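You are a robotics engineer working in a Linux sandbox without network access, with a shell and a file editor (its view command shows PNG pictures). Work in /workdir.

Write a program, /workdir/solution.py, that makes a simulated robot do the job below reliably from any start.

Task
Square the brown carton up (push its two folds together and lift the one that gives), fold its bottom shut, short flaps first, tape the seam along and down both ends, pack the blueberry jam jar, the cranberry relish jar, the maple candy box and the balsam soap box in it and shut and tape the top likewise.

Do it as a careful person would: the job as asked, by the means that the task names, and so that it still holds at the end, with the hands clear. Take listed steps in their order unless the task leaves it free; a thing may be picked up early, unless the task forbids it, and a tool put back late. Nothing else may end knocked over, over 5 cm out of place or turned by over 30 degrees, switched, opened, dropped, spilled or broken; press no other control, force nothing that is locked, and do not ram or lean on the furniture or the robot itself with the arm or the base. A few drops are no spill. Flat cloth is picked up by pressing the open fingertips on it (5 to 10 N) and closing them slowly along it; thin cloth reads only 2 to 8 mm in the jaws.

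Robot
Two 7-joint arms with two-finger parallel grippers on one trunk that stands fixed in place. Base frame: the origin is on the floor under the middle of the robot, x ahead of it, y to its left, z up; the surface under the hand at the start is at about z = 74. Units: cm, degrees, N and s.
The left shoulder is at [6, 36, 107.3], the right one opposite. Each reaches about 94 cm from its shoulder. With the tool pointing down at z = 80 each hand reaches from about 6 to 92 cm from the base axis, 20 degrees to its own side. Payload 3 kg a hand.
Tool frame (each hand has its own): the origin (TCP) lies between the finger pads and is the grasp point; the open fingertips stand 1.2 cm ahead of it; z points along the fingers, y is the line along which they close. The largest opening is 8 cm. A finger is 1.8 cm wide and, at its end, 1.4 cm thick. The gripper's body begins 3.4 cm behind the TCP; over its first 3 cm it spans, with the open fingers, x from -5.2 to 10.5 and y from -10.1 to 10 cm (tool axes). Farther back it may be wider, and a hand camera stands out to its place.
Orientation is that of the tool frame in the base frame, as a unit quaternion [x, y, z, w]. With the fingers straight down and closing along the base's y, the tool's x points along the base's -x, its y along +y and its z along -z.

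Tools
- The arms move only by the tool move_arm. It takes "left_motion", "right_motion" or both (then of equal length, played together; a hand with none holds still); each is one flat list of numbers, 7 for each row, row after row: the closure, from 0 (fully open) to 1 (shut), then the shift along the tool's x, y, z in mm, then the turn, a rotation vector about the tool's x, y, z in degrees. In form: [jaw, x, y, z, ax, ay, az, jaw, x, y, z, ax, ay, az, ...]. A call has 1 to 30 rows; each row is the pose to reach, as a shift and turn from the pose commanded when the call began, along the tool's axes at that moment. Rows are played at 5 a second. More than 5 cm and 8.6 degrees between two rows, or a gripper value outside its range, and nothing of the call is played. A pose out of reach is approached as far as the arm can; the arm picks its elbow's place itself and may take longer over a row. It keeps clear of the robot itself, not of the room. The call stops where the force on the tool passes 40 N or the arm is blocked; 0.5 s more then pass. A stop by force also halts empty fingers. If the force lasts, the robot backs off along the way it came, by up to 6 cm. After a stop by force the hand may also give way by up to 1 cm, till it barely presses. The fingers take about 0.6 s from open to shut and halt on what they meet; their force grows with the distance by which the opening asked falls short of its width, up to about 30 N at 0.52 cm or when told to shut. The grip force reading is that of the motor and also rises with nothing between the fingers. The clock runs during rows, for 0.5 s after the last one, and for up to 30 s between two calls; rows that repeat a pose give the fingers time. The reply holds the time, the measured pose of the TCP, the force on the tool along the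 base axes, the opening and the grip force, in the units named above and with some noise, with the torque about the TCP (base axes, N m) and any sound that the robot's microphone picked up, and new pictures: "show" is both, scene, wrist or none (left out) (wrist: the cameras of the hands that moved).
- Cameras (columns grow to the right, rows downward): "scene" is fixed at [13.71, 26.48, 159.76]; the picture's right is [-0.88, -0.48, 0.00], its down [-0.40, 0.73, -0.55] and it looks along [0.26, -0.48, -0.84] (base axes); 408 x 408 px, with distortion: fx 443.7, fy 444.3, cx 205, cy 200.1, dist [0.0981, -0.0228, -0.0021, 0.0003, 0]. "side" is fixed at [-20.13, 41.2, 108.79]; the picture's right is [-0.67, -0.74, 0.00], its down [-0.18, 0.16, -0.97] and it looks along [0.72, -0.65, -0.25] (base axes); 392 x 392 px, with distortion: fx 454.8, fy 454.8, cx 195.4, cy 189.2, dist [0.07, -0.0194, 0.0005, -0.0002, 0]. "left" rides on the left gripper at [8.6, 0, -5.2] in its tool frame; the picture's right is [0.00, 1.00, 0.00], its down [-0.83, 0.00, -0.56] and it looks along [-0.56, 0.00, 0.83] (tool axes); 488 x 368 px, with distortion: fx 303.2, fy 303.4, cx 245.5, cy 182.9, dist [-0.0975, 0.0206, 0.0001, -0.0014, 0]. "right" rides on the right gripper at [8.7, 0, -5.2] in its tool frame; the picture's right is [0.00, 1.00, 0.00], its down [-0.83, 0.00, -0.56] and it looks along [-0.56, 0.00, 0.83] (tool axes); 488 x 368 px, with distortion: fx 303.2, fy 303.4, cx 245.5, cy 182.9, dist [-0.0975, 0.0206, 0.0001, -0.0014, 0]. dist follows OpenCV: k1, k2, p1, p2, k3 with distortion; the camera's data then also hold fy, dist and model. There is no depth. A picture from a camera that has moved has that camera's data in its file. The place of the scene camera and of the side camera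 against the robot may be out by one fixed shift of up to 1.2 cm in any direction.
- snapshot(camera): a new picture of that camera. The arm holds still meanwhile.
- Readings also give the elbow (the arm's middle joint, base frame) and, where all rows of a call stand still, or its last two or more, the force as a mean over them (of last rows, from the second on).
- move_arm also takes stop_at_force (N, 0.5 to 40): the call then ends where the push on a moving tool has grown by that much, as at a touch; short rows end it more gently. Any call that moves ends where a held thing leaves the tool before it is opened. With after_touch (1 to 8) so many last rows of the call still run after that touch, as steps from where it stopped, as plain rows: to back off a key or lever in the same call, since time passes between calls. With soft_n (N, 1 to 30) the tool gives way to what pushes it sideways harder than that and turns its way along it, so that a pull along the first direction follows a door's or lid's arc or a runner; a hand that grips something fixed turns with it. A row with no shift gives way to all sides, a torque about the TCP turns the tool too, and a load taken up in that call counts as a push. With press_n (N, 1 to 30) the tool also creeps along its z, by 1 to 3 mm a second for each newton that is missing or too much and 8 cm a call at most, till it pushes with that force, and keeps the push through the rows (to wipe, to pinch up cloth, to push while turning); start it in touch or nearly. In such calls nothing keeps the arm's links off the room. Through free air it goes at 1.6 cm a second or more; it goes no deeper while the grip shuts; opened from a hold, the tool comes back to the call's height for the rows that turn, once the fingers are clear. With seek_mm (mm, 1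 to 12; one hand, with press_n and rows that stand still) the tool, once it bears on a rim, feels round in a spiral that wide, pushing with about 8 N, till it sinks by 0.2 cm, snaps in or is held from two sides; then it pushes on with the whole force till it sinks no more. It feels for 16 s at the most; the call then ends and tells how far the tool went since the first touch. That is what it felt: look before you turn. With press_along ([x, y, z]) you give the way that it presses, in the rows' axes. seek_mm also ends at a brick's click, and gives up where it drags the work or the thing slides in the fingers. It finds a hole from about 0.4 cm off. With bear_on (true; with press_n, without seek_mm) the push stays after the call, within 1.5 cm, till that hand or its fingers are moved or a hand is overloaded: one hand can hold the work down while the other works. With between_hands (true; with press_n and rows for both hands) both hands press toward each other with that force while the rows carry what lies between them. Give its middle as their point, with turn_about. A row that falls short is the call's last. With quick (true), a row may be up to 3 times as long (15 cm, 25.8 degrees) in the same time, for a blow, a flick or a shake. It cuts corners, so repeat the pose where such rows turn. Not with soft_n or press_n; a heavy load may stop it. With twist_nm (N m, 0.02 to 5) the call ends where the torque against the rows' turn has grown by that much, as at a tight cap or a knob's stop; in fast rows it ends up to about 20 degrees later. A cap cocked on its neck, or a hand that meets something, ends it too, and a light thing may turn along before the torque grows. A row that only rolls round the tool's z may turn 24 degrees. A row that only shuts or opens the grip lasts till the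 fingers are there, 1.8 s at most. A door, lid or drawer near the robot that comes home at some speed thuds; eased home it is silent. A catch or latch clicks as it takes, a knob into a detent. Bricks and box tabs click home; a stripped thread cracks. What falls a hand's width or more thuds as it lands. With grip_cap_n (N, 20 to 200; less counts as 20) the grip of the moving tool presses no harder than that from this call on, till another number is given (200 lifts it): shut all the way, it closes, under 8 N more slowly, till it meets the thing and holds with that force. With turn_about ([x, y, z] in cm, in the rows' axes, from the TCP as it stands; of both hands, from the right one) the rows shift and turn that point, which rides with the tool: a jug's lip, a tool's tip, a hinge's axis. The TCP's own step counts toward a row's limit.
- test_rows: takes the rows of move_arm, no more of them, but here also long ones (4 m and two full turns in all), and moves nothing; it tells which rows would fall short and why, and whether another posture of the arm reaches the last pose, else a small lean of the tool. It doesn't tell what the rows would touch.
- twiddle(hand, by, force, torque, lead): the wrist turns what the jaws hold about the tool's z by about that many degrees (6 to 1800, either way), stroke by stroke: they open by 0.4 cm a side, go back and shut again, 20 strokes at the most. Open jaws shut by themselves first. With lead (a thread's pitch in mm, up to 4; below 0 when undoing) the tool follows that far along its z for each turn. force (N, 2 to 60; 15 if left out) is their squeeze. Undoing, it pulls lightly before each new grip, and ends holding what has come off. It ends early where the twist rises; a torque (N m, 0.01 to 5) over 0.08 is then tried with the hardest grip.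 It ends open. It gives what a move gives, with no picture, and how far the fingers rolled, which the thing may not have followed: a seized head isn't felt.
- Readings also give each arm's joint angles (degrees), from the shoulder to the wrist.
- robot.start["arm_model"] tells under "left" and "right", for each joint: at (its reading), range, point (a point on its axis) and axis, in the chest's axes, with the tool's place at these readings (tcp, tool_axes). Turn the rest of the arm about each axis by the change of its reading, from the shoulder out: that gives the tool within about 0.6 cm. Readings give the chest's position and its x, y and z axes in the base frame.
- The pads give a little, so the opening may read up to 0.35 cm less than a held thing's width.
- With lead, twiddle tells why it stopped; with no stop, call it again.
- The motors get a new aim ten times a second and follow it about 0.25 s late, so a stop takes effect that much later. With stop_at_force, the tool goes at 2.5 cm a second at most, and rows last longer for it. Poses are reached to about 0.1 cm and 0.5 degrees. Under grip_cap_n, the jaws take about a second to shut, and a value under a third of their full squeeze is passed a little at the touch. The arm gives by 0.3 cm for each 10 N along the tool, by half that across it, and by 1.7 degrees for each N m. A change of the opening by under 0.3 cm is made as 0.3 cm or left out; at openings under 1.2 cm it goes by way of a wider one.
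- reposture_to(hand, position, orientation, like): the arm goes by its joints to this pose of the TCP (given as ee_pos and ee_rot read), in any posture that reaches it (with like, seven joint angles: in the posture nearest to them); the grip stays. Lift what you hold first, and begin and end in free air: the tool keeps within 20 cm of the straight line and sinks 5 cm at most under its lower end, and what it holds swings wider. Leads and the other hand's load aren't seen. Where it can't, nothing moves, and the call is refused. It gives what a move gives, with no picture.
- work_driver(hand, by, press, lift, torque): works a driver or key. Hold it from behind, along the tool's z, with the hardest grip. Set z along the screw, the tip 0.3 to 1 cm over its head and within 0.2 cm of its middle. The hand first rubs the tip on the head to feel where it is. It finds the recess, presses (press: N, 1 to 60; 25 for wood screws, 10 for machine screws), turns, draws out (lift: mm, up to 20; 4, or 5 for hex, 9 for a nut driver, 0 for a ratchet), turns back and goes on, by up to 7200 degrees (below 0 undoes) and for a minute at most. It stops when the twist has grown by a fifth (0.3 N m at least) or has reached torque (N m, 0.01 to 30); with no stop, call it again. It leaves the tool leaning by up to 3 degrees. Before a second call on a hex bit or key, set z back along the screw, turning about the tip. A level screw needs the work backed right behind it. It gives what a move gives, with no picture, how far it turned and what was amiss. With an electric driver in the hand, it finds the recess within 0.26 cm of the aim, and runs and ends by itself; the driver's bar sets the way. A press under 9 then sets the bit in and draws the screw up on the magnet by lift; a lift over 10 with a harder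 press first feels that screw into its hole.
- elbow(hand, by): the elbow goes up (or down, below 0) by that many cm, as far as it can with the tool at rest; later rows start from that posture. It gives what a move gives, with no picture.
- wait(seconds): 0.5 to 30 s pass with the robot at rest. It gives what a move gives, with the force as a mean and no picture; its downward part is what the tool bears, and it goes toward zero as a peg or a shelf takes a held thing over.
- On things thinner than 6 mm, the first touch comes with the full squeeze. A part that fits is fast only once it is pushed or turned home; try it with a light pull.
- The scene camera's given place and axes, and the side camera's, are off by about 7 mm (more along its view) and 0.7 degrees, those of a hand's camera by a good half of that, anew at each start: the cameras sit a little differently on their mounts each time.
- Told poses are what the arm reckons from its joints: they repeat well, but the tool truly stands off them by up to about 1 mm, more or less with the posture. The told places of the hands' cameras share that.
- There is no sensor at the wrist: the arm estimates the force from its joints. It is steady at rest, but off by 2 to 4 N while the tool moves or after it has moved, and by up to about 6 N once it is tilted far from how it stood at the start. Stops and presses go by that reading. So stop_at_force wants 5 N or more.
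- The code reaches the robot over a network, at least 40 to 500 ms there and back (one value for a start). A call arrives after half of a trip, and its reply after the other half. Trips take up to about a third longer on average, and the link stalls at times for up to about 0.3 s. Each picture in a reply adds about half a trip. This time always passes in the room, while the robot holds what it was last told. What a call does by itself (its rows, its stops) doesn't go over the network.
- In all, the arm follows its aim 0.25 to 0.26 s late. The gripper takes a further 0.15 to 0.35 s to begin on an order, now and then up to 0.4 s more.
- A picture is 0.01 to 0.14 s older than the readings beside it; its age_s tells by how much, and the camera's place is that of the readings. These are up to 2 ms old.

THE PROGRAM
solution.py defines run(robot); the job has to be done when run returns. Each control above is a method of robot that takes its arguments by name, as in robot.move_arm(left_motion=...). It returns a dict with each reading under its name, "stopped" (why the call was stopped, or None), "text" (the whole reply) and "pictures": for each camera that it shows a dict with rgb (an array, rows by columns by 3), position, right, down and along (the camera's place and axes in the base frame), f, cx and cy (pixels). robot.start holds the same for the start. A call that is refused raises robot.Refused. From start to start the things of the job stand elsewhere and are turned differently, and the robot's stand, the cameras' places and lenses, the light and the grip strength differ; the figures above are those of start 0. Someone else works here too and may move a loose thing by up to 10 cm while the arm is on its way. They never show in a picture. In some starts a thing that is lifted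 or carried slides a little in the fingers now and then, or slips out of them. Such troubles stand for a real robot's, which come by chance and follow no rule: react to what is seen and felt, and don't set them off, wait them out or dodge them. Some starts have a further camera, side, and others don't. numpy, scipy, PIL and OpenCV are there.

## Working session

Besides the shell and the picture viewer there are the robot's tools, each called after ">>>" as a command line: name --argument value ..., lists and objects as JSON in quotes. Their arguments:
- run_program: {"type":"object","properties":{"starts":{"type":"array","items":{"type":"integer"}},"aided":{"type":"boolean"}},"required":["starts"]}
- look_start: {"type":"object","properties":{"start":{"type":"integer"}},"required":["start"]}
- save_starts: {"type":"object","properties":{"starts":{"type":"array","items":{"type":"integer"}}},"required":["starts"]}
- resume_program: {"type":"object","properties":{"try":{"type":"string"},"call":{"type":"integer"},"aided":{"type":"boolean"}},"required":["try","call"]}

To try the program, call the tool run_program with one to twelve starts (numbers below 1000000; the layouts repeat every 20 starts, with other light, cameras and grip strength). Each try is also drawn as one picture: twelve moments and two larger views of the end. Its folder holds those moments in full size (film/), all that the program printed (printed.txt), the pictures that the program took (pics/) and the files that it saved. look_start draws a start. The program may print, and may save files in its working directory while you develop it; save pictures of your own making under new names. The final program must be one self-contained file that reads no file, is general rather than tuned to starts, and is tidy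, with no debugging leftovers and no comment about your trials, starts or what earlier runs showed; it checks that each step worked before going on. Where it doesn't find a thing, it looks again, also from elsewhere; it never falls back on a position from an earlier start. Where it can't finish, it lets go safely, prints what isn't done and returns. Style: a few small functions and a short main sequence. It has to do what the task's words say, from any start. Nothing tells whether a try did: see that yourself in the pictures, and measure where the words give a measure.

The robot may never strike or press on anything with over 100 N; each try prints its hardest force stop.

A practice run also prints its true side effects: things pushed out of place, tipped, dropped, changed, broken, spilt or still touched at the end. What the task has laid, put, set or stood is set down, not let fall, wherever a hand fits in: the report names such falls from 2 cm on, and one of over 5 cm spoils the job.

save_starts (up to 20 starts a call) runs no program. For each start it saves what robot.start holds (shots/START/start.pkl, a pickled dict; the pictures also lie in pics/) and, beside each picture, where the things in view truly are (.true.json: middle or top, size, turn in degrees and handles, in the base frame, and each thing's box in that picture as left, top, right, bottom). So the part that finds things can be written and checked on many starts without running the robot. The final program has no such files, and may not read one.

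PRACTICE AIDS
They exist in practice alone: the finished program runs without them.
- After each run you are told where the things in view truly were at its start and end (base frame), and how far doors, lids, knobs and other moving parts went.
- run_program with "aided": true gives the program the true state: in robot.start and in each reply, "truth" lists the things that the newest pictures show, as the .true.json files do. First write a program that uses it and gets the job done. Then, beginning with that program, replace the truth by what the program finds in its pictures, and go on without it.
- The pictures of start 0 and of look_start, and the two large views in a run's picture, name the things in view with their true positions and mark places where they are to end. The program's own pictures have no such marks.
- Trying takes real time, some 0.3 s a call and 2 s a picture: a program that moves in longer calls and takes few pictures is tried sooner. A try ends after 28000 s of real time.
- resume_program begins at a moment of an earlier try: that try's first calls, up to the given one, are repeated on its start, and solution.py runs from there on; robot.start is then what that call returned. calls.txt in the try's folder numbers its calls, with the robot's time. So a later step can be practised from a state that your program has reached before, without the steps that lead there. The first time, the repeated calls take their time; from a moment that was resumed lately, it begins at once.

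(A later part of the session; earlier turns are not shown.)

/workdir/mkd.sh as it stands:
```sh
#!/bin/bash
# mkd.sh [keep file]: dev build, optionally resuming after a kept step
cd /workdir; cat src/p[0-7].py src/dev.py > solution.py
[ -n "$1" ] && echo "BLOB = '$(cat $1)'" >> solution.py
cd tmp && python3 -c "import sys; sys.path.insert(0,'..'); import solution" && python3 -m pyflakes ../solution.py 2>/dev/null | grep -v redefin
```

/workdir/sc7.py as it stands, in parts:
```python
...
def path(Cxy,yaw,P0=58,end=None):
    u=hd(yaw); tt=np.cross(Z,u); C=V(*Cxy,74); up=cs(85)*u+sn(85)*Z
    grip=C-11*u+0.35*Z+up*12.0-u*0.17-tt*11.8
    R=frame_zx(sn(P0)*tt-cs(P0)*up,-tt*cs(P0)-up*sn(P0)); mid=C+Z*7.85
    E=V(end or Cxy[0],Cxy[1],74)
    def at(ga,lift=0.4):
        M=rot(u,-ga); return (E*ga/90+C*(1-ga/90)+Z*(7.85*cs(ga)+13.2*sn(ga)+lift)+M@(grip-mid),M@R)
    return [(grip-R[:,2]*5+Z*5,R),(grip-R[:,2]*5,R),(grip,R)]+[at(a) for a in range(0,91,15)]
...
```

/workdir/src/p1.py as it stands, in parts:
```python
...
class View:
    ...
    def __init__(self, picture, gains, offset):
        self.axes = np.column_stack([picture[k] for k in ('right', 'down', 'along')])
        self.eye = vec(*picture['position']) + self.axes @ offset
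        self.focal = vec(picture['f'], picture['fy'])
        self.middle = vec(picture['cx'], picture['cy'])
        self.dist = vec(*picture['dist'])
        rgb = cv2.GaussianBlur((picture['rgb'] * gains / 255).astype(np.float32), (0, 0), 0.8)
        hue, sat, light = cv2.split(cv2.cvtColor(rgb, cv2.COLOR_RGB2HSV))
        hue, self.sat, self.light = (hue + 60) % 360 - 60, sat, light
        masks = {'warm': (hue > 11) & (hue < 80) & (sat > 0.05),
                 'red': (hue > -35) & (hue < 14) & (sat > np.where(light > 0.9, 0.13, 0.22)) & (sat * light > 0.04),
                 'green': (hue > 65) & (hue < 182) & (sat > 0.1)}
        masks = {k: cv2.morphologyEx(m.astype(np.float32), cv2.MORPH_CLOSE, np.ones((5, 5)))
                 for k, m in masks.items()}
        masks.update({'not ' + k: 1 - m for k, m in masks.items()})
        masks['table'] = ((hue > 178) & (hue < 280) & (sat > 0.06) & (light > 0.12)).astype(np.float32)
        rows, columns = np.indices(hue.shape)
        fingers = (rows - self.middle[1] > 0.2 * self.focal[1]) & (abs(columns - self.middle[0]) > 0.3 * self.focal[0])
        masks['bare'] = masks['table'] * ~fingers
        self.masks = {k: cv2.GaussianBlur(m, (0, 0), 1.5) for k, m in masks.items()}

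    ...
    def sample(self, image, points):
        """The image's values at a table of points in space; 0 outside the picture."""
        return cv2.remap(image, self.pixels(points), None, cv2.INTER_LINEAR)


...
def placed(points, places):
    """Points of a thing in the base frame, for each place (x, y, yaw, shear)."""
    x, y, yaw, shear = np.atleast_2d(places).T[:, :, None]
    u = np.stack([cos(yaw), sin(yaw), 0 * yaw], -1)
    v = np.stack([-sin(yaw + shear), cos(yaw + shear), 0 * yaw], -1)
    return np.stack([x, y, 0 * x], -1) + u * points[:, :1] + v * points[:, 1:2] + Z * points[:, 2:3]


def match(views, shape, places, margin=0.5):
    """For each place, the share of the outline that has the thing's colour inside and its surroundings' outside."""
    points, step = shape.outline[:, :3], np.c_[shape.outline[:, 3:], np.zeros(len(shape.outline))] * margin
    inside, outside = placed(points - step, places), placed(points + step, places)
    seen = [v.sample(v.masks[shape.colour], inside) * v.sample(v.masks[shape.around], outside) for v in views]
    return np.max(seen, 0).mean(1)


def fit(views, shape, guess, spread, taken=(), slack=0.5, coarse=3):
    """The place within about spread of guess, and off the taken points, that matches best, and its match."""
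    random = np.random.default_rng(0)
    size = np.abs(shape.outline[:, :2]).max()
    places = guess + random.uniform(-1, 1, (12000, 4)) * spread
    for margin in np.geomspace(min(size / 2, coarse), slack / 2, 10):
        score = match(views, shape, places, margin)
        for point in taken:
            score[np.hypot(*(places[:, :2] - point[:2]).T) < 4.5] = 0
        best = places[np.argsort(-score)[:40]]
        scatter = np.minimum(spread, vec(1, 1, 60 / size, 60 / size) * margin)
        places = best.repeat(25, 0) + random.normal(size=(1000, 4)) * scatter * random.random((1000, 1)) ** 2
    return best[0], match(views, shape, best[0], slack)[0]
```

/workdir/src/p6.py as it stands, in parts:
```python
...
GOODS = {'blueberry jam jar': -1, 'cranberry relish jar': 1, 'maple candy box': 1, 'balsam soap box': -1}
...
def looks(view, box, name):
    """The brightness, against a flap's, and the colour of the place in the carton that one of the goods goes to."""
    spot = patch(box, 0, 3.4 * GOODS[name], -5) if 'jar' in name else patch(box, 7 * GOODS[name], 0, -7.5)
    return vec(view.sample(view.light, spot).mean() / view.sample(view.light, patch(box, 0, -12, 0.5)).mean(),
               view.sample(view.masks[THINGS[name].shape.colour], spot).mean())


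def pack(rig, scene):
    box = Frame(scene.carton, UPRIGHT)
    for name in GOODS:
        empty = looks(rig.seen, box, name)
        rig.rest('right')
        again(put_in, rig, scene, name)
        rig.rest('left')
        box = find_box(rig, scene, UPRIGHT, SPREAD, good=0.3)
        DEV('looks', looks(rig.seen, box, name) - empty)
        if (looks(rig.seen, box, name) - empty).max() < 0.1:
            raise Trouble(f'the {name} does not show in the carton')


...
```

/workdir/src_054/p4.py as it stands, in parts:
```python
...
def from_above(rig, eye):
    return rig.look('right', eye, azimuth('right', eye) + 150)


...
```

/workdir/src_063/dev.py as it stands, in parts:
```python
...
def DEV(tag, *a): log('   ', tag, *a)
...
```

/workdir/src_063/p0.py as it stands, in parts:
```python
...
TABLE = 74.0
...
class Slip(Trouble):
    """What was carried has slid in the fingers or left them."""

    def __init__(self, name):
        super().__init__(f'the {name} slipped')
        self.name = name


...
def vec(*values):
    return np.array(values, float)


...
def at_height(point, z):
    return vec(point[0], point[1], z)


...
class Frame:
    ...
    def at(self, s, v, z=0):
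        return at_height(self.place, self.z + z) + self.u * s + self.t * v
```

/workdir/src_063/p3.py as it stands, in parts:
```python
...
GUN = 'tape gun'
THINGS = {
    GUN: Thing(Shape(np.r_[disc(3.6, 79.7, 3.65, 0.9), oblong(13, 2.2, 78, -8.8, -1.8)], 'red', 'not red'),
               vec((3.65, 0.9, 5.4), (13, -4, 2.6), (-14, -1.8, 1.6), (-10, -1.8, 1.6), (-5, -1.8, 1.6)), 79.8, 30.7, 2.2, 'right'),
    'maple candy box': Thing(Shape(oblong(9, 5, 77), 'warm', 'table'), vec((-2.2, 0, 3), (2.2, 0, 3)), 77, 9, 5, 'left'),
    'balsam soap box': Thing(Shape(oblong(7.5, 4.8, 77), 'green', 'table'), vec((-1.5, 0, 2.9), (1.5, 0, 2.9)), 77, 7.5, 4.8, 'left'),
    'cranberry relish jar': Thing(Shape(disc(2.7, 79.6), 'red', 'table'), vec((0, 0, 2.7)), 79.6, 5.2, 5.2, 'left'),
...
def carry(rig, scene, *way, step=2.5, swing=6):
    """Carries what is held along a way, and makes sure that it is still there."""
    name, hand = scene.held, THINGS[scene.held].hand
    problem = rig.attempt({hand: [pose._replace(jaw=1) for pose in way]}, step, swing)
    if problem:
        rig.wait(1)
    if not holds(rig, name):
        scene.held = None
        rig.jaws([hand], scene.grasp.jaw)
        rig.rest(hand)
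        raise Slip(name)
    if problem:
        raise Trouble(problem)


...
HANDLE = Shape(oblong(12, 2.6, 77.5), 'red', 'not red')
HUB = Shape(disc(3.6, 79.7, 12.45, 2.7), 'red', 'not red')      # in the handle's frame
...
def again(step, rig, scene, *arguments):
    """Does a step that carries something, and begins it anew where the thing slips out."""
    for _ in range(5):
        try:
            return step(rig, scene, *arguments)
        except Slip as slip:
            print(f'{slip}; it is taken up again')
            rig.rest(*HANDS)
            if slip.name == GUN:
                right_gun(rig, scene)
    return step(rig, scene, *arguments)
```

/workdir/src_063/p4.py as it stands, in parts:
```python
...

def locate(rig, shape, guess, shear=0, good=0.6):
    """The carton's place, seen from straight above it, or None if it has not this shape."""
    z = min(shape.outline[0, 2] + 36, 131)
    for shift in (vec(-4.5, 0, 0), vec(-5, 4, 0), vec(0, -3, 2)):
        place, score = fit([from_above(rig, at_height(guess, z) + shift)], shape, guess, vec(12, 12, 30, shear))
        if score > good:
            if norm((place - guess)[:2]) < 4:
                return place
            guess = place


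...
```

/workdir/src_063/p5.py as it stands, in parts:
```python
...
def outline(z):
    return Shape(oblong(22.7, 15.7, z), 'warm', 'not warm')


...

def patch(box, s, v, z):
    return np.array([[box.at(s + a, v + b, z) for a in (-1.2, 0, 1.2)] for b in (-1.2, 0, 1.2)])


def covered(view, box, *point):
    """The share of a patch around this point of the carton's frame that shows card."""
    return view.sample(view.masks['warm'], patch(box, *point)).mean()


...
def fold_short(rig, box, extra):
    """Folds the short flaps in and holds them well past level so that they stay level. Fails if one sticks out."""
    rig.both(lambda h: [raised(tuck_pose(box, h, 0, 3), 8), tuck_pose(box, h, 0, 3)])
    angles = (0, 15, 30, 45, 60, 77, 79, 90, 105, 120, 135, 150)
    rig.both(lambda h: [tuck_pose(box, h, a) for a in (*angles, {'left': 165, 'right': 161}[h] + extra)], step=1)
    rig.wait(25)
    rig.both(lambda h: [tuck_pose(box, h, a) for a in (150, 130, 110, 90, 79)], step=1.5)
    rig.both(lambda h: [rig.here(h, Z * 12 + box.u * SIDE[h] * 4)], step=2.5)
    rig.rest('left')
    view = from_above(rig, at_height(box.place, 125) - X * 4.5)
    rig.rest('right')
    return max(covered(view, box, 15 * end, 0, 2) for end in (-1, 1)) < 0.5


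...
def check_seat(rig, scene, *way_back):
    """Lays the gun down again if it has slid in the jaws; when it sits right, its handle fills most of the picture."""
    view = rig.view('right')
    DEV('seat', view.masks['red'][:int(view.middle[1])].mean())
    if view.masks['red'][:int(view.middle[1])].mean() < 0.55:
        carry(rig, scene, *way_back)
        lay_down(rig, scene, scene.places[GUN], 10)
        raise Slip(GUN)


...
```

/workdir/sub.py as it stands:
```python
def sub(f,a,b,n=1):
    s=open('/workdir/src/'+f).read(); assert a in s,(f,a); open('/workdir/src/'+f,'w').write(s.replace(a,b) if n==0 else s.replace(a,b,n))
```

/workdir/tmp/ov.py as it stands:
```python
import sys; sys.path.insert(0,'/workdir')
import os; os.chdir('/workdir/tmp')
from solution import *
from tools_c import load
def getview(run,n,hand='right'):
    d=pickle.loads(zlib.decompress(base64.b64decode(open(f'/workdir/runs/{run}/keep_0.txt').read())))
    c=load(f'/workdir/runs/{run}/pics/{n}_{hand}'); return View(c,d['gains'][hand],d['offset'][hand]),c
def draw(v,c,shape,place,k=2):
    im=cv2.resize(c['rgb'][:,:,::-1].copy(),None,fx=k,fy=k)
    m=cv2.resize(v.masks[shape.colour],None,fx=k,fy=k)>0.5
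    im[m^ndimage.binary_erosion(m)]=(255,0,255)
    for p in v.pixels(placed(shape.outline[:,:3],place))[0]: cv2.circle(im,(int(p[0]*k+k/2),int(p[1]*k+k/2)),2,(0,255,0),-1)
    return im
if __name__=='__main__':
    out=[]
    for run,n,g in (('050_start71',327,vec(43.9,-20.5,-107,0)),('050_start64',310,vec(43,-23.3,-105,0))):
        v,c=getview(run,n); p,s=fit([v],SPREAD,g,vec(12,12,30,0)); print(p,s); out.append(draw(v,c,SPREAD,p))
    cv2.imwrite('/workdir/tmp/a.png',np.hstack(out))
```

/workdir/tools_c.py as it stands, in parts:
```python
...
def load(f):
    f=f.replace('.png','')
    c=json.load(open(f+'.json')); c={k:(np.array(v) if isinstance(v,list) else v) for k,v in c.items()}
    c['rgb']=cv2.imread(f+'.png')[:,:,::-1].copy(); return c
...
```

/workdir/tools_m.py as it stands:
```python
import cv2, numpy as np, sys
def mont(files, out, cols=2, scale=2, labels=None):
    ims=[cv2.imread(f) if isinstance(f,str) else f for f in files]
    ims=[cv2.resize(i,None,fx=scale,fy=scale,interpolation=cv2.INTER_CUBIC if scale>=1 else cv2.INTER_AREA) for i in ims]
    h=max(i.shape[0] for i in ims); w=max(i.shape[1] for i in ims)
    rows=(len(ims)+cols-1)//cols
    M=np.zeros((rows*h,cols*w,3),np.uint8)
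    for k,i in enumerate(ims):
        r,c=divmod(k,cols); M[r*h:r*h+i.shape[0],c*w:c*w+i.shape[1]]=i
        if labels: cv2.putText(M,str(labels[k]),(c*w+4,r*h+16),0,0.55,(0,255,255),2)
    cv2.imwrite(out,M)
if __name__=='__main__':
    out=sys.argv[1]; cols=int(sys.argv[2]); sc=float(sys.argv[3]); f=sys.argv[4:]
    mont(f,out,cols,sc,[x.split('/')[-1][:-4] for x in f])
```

```bash
cd /workdir; python3 - <<'E'
import sys; sys.path.insert(0,'/workdir')
from sub import sub
sub('p0.py','''    """What was carried has slid in the fingers or left them."""

    def __init__(self, name):
        super().__init__(f'the {name} slipped')
        self.name = name
''','''    """What was carried has slid in the fingers, or has left them and fallen."""

    def __init__(self, name, fallen):
        super().__init__(f'the {name} slipped')
        self.name, self.fallen = name, fallen
''')
sub('p1.py',"hue, self.sat, self.light = (hue + 60) % 360 - 60, sat, light\n","hue, self.sat, self.light = (hue + 60) % 360 - 60, sat, light\n        self.tint = rgb / (rgb.sum(-1, keepdims=True) + 0.01)\n")
sub('p1.py',"slack=0.5, coarse=3","slack=0.8, coarse=3")
sub('p3.py',"raise Slip(name)","raise Slip(name, fallen=True)")
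sub('p3.py',"if slip.name == GUN:","if slip.name == GUN and slip.fallen:")
sub('p4.py','''def locate(rig, shape, guess, shear=0, good=0.6):
    """The carton's place, seen from straight above it, or None if it has not this shape."""
    z = min(shape.outline[0, 2] + 36, 131)
    for shift in (vec(-4.5, 0, 0), vec(-5, 4, 0), vec(0, -3, 2)):
        place, score = fit([from_above(rig, at_height(guess, z) + shift)], shape, guess, vec(12, 12, 30, shear))
        if score > good:
''','''def share_on_table(scene, view, points):
    """The share of these points that is seen against the table, and not against the floor."""
    rays = points - view.eye
    return np.mean(view.eye[0] + rays[:, 0] * (TABLE - view.eye[2]) / rays[:, 2] > scene.edge)


def locate(rig, scene, shape, guess, shear=0, good=0.6):
    """The carton's place, seen from straight above it, or None if it has not this shape."""
    z = min(shape.outline[0, 2] + 36, 131)
    for shift in (vec(-4.5, 0, 0), vec(-5, 4, 0), vec(0, -3, 2)):
        view = from_above(rig, at_height(guess, z) + shift)
        place, score = fit([view], shape, guess, vec(12, 12, 30, shear))
        if score > good * max(0.6, share_on_table(scene, view, placed(shape.outline, place)[0])):
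''')
import re
for f in ('p4.py','p5.py'):
    s=open('/workdir/src/'+f).read()
    s=re.sub(r'= locate\(rig, ','= locate(rig, scene, ',s); open('/workdir/src/'+f,'w').write(s)
sub('p5.py',"""def patch(box, s, v, z):
    return np.array([[box.at(s + a, v + b, z) for a in (-1.2, 0, 1.2)] for b in (-1.2, 0, 1.2)])
""","""def patch(box, s, v, z):
    steps = np.linspace(-1.5, 1.5, 9)
    return np.array([[box.at(s + a, v + b, z) for a in steps] for b in steps])
""")
sub('p5.py',"return max(covered(view, box, 15 * end, 0, 2) for end in (-1, 1)) < 0.5","return all(min(covered(view, box, 15 * end, v, 2) for v in (-5, 0, 5)) < 0.5 for end in (-1, 1))")
sub('p5.py','''    DEV('seat', view.masks['red'][:int(view.middle[1])].mean())
    if view.masks['red'][:int(view.middle[1])].mean() < 0.55:
''','''    handle = np.maximum(view.masks['red'], view.light < 0.1)[:int(view.middle[1])]
    DEV('seat', handle.mean())
    if handle.mean() < 0.55:
''')
sub('p5.py',"raise Slip(GUN)","raise Slip(GUN, fallen=False)")
sub('p6.py','''    """The brightness, against a flap's, and the colour of the place in the carton that one of the goods goes to."""
    spot = patch(box, 0, 3.4 * GOODS[name], -5) if 'jar' in name else patch(box, 7 * GOODS[name], 0, -7.5)
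    return vec(view.sample(view.light, spot).mean() / view.sample(view.light, patch(box, 0, -12, 0.5)).mean(),
               view.sample(view.masks[THINGS[name].shape.colour], spot).mean())
''','''    """The colours at the place in the carton that one of the goods goes to."""
    spot = (0, 3.4 * GOODS[name], -5) if 'jar' in name else (7 * GOODS[name], 0, -7.5)
    return view.sample(view.tint, patch(box, *spot))
''')
sub('p6.py','''        DEV('looks', looks(rig.seen, box, name) - empty)
        if (looks(rig.seen, box, name) - empty).max() < 0.1:
''','''        DEV('looks', abs(looks(rig.seen, box, name) - empty).sum(-1).mean())
        if abs(looks(rig.seen, box, name) - empty).sum(-1).mean() < 0.03:
''')
E
grep -n "locate(" src/p?.py; ./mkd.sh; cd tmp; cat > e8.py <<'E'
from ov import *
import glob,json
# hub and seat checks
for run,ns in (('063_start116',(411,413,440)),('063_start115',(177,179,217,219,256,258,294,297)),('054_start105',(349,351,353,355)),('054_start107',(197,199,201,203))):
  for n in ns:
    v,c=getview(run,n)
    p,s=fit([v],HANDLE,vec(*v.eye[:2],0,0),vec(28,28,90,0),slack=1.4,coarse=1.3)
    pa = np.array([(x, y, 78) for x in range(8, 19) for y in range(-8, 9)])
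    roll = v.masks['red'] + v.masks['warm'] * (v.sat > 0.62)
    k=v.sample(roll, placed(pa, [p, p + vec(0, 0, 180, 0)])).sum(1); p[2]+=180*k.argmax()
    print(run,n,v.eye.round(),p,round(s,2),k,match([v],HUB,p,1.2).round(2))
for run,ns in (('063_start115',(166,206,245,284,350,388)),('062_start110',(376,379,449,453,456)),('063_start116',(401,)),('063_start117',(309,347))):
  for n in ns:
    v,c=getview(run,n); print(run,n,np.maximum(v.masks['red'], v.light < 0.1)[:int(v.middle[1])].mean())
E
python3 e8.py
```

```text
src/p4.py:120:def locate(rig, scene, shape, guess, shear=0, good=0.6):
src/p4.py:143:        place = locate(rig, scene, LYING, vec(*sheet.at(-6.2, 0)[:2], scene.carton[2], 0), good=0.55)
src/p4.py:180:        scene.carton = locate(rig, scene, STANDING, vec(*end, lying[2] + 8, -16), shear=25)
src/p4.py:183:        scene.carton = locate(rig, scene, LYING, lying, good=0.55)
src/p4.py:210:        scene.carton = locate(rig, scene, STANDING, vec(*between[:2], goal[2], 0), shear=25)
src/p5.py:15:    place = locate(rig, scene, shape or outline(z + 0.35), scene.carton * vec(1, 1, 1, 0), good=good)
063_start116 411 [ 40. -62. 124.] [ 41.26 -62.54   9.11   0.  ] 0.84 [43.64  0.  ] [1.]
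063_start116 413 [ 41. -62. 118.] [ 41.29 -62.57   8.51   0.  ] 0.84 [44.82  0.  ] [1.]
063_start116 440 [ 50. -59. 105.] [ 41.6  -60.77   7.09   0.  ] 0.96 [16.64  4.75] [0.]
063_start115 177 [ 40. -62. 124.] [ 42.82 -56.92  12.77   0.  ] 0.82 [48.04  0.  ] [0.96]
063_start115 179 [ 43. -57. 118.] [ 42.72 -57.08  12.9    0.  ] 0.8 [47.89  0.  ] [0.88]
063_start115 217 [ 40. -62. 124.] [ 42.96 -56.78  13.31   0.  ] 0.83 [48.88  0.  ] [0.98]
063_start115 219 [ 43. -56. 118.] [ 42.75 -56.84  14.97   0.  ] 0.79 [49.19  0.  ] [0.91]
063_start115 256 [ 40. -62. 124.] [ 43.14 -56.68  14.     0.  ] 0.83 [46.92  0.  ] [0.98]
063_start115 258 [ 43. -56. 118.] [ 42.97 -56.75  14.17   0.  ] 0.81 [47.62  0.  ] [0.96]
063_start115 294 [ 40. -62. 124.] [ 43.05 -56.74  14.16   0.  ] 0.82 [48.71  0.  ] [0.96]
063_start115 297 [ 43. -56. 118.] [ 43.04 -56.79  15.12   0.  ] 0.81 [46.25  0.  ] [0.95]
054_start105 349 [ 42. -55. 105.] [ 32.59 -62.94  27.19   0.  ] 0.45 [3.31 0.  ] [0.]
054_start105 351 [ 46. -56. 118.] [ 24.84 -64.13  -6.35   0.  ] 0.83 [31.44  0.  ] [0.]
054_start105 353 [ 62. -40. 118.] [ 35.68 -68.53 -53.16   0.  ] 0.03 [0. 0.] [0.]
054_start105 355 [ 38. -36. 118.] [ 19.41 -63.01 -13.83   0.  ] 0.45 [11.65  0.  ] [0.]
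054_start107 197 [ 52. -53. 105.] [ 40.29 -60.99  66.07   0.  ] 0.18 [7.58 0.  ] [0.]
054_start107 199 [ 46. -56. 118.] [ 36.26 -66.06  36.77   0.  ] 0.68 [10.17  0.  ] [0.]
054_start107 201 [ 62. -40. 118.] [ 37.75 -66.66  60.53   0.  ] 0.44 [50.37  0.  ] [0.]
054_start107 203 [ 38. -36. 118.] [ 43.77 -67.38 129.9    0.  ] 0.29 [ 0.   11.42] [0.]
063_start115 166 0.8276769
063_start115 206 0.82787037
063_start115 245 0.82764417
063_start115 284 0.82771844
063_start115 350 0.8275947
063_start115 388 0.8276878
062_start110 376 0.7434048
062_start110 379 0.3256337
062_start110 449 0.7665169
062_start110 453 0.7628959
062_start110 456 0.7796977
063_start116 401 0.8174233
063_start117 309 0.5490013
063_start117 347 0.5532866
```

```bash
cd /workdir; python3 - <<'E'
import glob,json
L=[]
for r in ('063_start117','063_start118','063_start119','063_start120'):
    fs=[f for f in sorted(glob.glob(f'runs/{r}/pics/*right.json')) if (lambda j: j['position'][2]<95 and j['position'][2]>86)(json.load(open(f)))]
    print(r,[(f.split('/')[-1][:3],round(json.load(open(f))['position'][2])) for f in fs])
E
python3 tools_m.py tmp/a.png 4 0.8 runs/063_start117/pics/{303,309,342,347}_right.png
```

```text
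063_start117 [('030', 87), ('186', 87), ('192', 90), ('226', 87), ('231', 90), ('265', 87), ('270', 90), ('303', 87), ('309', 90), ('342', 86), ('347', 90)]
063_start118 [('029', 87), ('158', 87), ('164', 90), ('360', 87), ('366', 90)]
063_start119 [('182', 87), ('188', 90), ('384', 87), ('390', 90)]
063_start120 [('186', 87), ('192', 90), ('243', 87), ('248', 90), ('298', 87), ('303', 90)]
```

View /workdir/tmp/a.png

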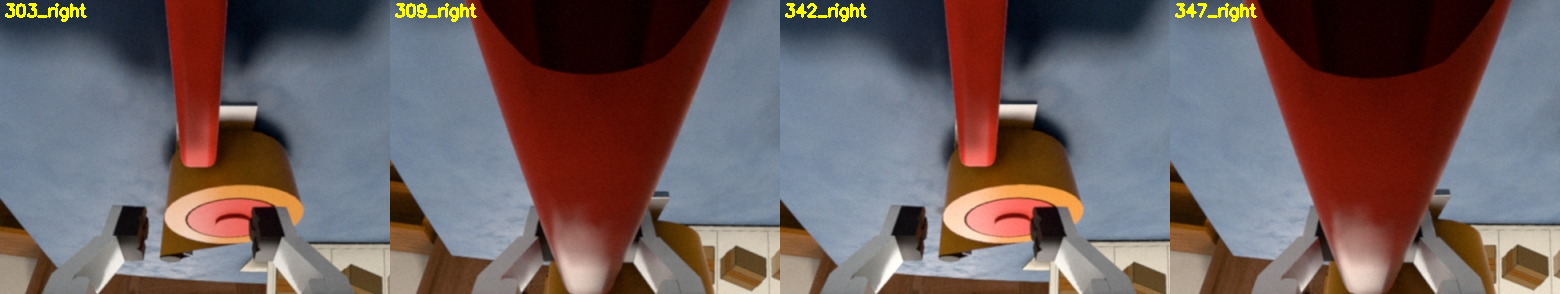

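```bash
cd /workdir/tmp; cat > e9.py <<'E'
from ov import *
import glob,json
for run in ('062_start110','063_start115','063_start116','063_start117','063_start118','063_start119','063_start120'):
    d=pickle.loads(zlib.decompress(base64.b64decode(open(f'/workdir/runs/{run}/keep_0.txt').read())))
    r=[]
    for f in sorted(glob.glob(f'/workdir/runs/{run}/pics/*right.json')):
        v,c=getview(run,f.split('/')[-1][:3]); s=np.maximum(v.masks['red'], v.light < 0.1)[:int(v.middle[1])].mean()
        if s>0.3 and abs(c['along'][2])<0.8 and (v.masks['red'][:180].mean()>0.25): r.append(round(float(s),2))
    print(run,d['offset']['right'],r)
E
python3 e9.py
```

```text
062_start110 [0.22 0.37 0.  ] [0.74, 0.33, 0.75, 0.77, 0.76, 0.78, 0.76, 0.75, 0.77]
063_start115 [ 0.17 -0.32  0.  ] [0.83, 0.83, 0.83, 0.83, 0.83, 0.83]
063_start116 [-0.37 -0.24  0.  ] [0.82, 0.82, 0.82]
063_start117 [-0.18  0.38  0.  ] [0.55, 0.53, 0.52, 0.55, 0.55]
063_start118 [ 0.24 -0.26  0.  ] [0.83, 0.83, 0.83, 0.83]
063_start119 [-0.48  0.34  0.  ] [0.71, 0.73, 0.71, 0.73]
063_start120 [ 0.05 -0.01  0.  ] [0.83, 0.83, 0.83, 0.83, 0.83, 0.83]
```

```bash
cd /workdir; python3 - <<'E'
import sys; sys.path.insert(0,'/workdir')
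from sub import sub
sub('p5.py',"if handle.mean() < 0.55:","if handle.mean() < 0.43:")
E
for r in 115 117; do grep "locate" runs/063_start$r/log.txt | cut -c1-60,100-; done; grep -h -B3 -A2 "left the tool" runs/0[456]*/log.txt | grep "took\|left the tool" | cut -c1-150
```

```text
#75 locate [ 46.47 -18.22 -95.03   0.  ] 0.7 bawa=94 tilt 0 
#88 locate [ 44.7  -18.3  -83.66  -6.62] 0.81 bawa=101 tilt 
#98 locate [  42.41  -25.19 -109.06    0.1 ] 0.76 bawa=93 ti
#122 locate [  42.28  -25.52 -105.23    0.  ] 0.64 babo=90 b([42.3, -25.7, 92.1], -106.0)
#149 locate [  42.29  -25.6  -104.89    0.  ] 0.82 babo=53 b([42.5, -25.7, 92.1], -105.0)
#158 locate [  42.67  -25.78 -101.64    0.  ] 0.62 babo=90 b([42.7, -26.0, 92.1], -102.0)
#185 locate [  42.69  -25.87 -101.02    0.  ] 0.82 babo=53 b([42.9, -26.0, 92.1], -101.0)
#194 locate [ 42.79 -25.65 -98.93   0.  ] 0.65 babo=90 bawa=.8, -25.9, 92.1], -99.0)
#221 locate [ 42.78 -25.75 -98.25   0.  ] 0.82 babo=53 bawa=.0, -25.9, 92.1], -98.0)
#230 locate [ 42.97 -25.79 -94.13   0.  ] 0.62 babo=90 bawa=.0, -26.0, 92.1], -95.0)
#282 locate [ 42.99 -25.85 -93.97   0.  ] 0.81 babo=53 bawa=.2, -26.0, 92.1], -94.0)
#291 locate [ 43.13 -25.71 -90.67   0.  ] 0.62 babo=90 bawa=.2, -25.9, 92.1], -91.0)
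#318 locate [ 43.13 -25.76 -90.72   0.  ] 0.82 babo=53 bawa=.4, -25.9, 92.1], -91.0)
#327 locate [ 42.97 -25.62 -86.11   0.  ] 0.64 babo=90 bawa=.1, -25.8, 92.1], -87.0)
#99 locate [ 46.48 -18.14 -97.71   0.  ] 0.79 bawa=95 tilt 0
#112 locate [ 44.43 -18.27 -86.65 -13.63] 0.84 bawa=101 tilt
#122 locate [  42.62  -25.07 -112.2    -1.24] 0.73 bawa=89 t
#146 locate [  42.54  -24.04 -108.93    0.  ] 0.47 babo=90 b([42.6, -24.9, 92.1], -109.0)
#173 locate [  42.81  -24.44 -108.21    0.  ] 0.83 babo=53 b([42.8, -25.0, 92.1], -108.0)
#182 locate [  42.65  -24.59 -102.89    0.  ] 0.49 babo=90 bilt 90 ([42.7, -25.4, 92.1], -103.0)
#209 locate [  42.9   -24.79 -102.39    0.  ] 0.82 babo=53 b([42.9, -25.3, 92.1], -102.0)
#218 locate [ 42.73 -24.75 -99.06   0.  ] 0.47 babo=90 bawa=.9, -25.6, 92.1], -99.0)
#245 locate [ 43.04 -25.04 -98.54   0.  ] 0.82 babo=53 bawa=.0, -25.6, 92.1], -98.0)
#254 locate [ 42.68 -25.49 -95.28   0.  ] 0.5 babo=90 bawa=80, -25.6, 92.1], -95.0)
#281 locate [ 43.09 -24.99 -94.75   0.  ] 0.84 babo=53 bawa=.2, -25.5, 92.1], -94.0)
#290 locate [ 42.95 -25.38 -90.7    0.  ] 0.5 babo=90 bawa=82, -25.5, 92.1], -90.0)
#155 took tape gun [ 53.9  -46.21   9.78] ([53.9, -46.3, 78.9], 10.0, 0) o 2.19
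  !156 move_arm in ['lay_tape', 'carry'] stopped in row 5 (right hand): the held thing left the tool
#155 took tape gun [ 53.93 -46.05  10.04] ([53.9, -46.0, 78.9], 10.0, 0) o 2.19
  !156 move_arm in ['lay_tape', 'carry'] stopped in row 6 (right hand): the held thing left the tool
#234 took maple candy box [  36.03   18.69 -113.11] ([36.1, 18.7, 77.5], 67.0, 0) o 4.91
  !235 move_arm in ['put_in', 'carry'] stopped in row 4 (left hand): the held thing left the tool
#246 took maple candy box [  36.08   18.75 -113.37] ([36.1, 18.8, 77.5], 65.0, 0) o 4.94
#297 took tape gun [ 42.22 -55.15   7.45] ([42.4, -55.4, 78.9], 8.0, 0) o 2.19
  !299 move_arm in ['roll', 'carry'] heard: thud / stopped in row 7 (right hand): the held thing left the tool
  !157 move_arm in ['lay_down', 'carry'] heard: thud / stopped in row 15 (right hand): the held thing left the tool
  !272 move_arm in ['<module>', 'run'] stopped in row 3 (left hand): the held thing left the tool
<run_path>.Trouble: stopped in row 3 (left hand): the held thing left the tool; the commanded pose is now the measured one
  !347 move_arm in ['set_down', 'carry'] stopped in row 4 (right hand): the held thing left the tool
#375 took tape gun [ 45.76 -54.39   9.44] ([45.8, -54.4, 78.9], 9.0, 0) o 2.2
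#367 took tape gun [ 44.53 -54.73  10.16] ([44.5, -54.7, 78.8], 10.0, 0) o 2.2
  !368 move_arm in ['lay_tape', 'carry'] stopped in row 4 (right hand): the held thing left the tool
#264 took maple candy box [ 66.07   7.08 -14.74] ([66.1, 7.0, 77.5], -15.0, 0) o 4.87
  !265 move_arm in ['put_in', 'carry'] heard: thud / stopped in row 16 (left hand): the held thing left the tool
#278 took maple candy box [60.07  0.83 30.42] ([60.2, 0.9, 77.5], 30.0, 0) o 4.87
#298 took tape gun [ 53.76 -53.2   13.37] ([53.7, -53.2, 78.9], 13.0, 0) o 2.21
  !301 move_arm in ['roll', 'carry'] heard: thud / stopped in row 15 (right hand): the held thing left the tool
#39 took maple candy box [ 42.63  -2.13 350.08] ([42.6, -2.1, 77.5], 170.0, 0) o 4.9
#52 took blueberry jam jar [ 60.24  -6.77 116.57] ([60.3, -6.7, 78.9], 143.0, 0) o 4.99
  !53 move_arm in ['put_aside', 'carry'] stopped in row 3 (left hand): the held thing left the tool
#64 took blueberry jam jar [ 60.15  -6.64 207.7 ] ([60.0, -6.6, 78.9], 142.0, 0) o 4.99
```

```bash
cd /workdir; ./mkd.sh; rm -rf src_064; cp -r src src_064
```

```text
(no output)
```

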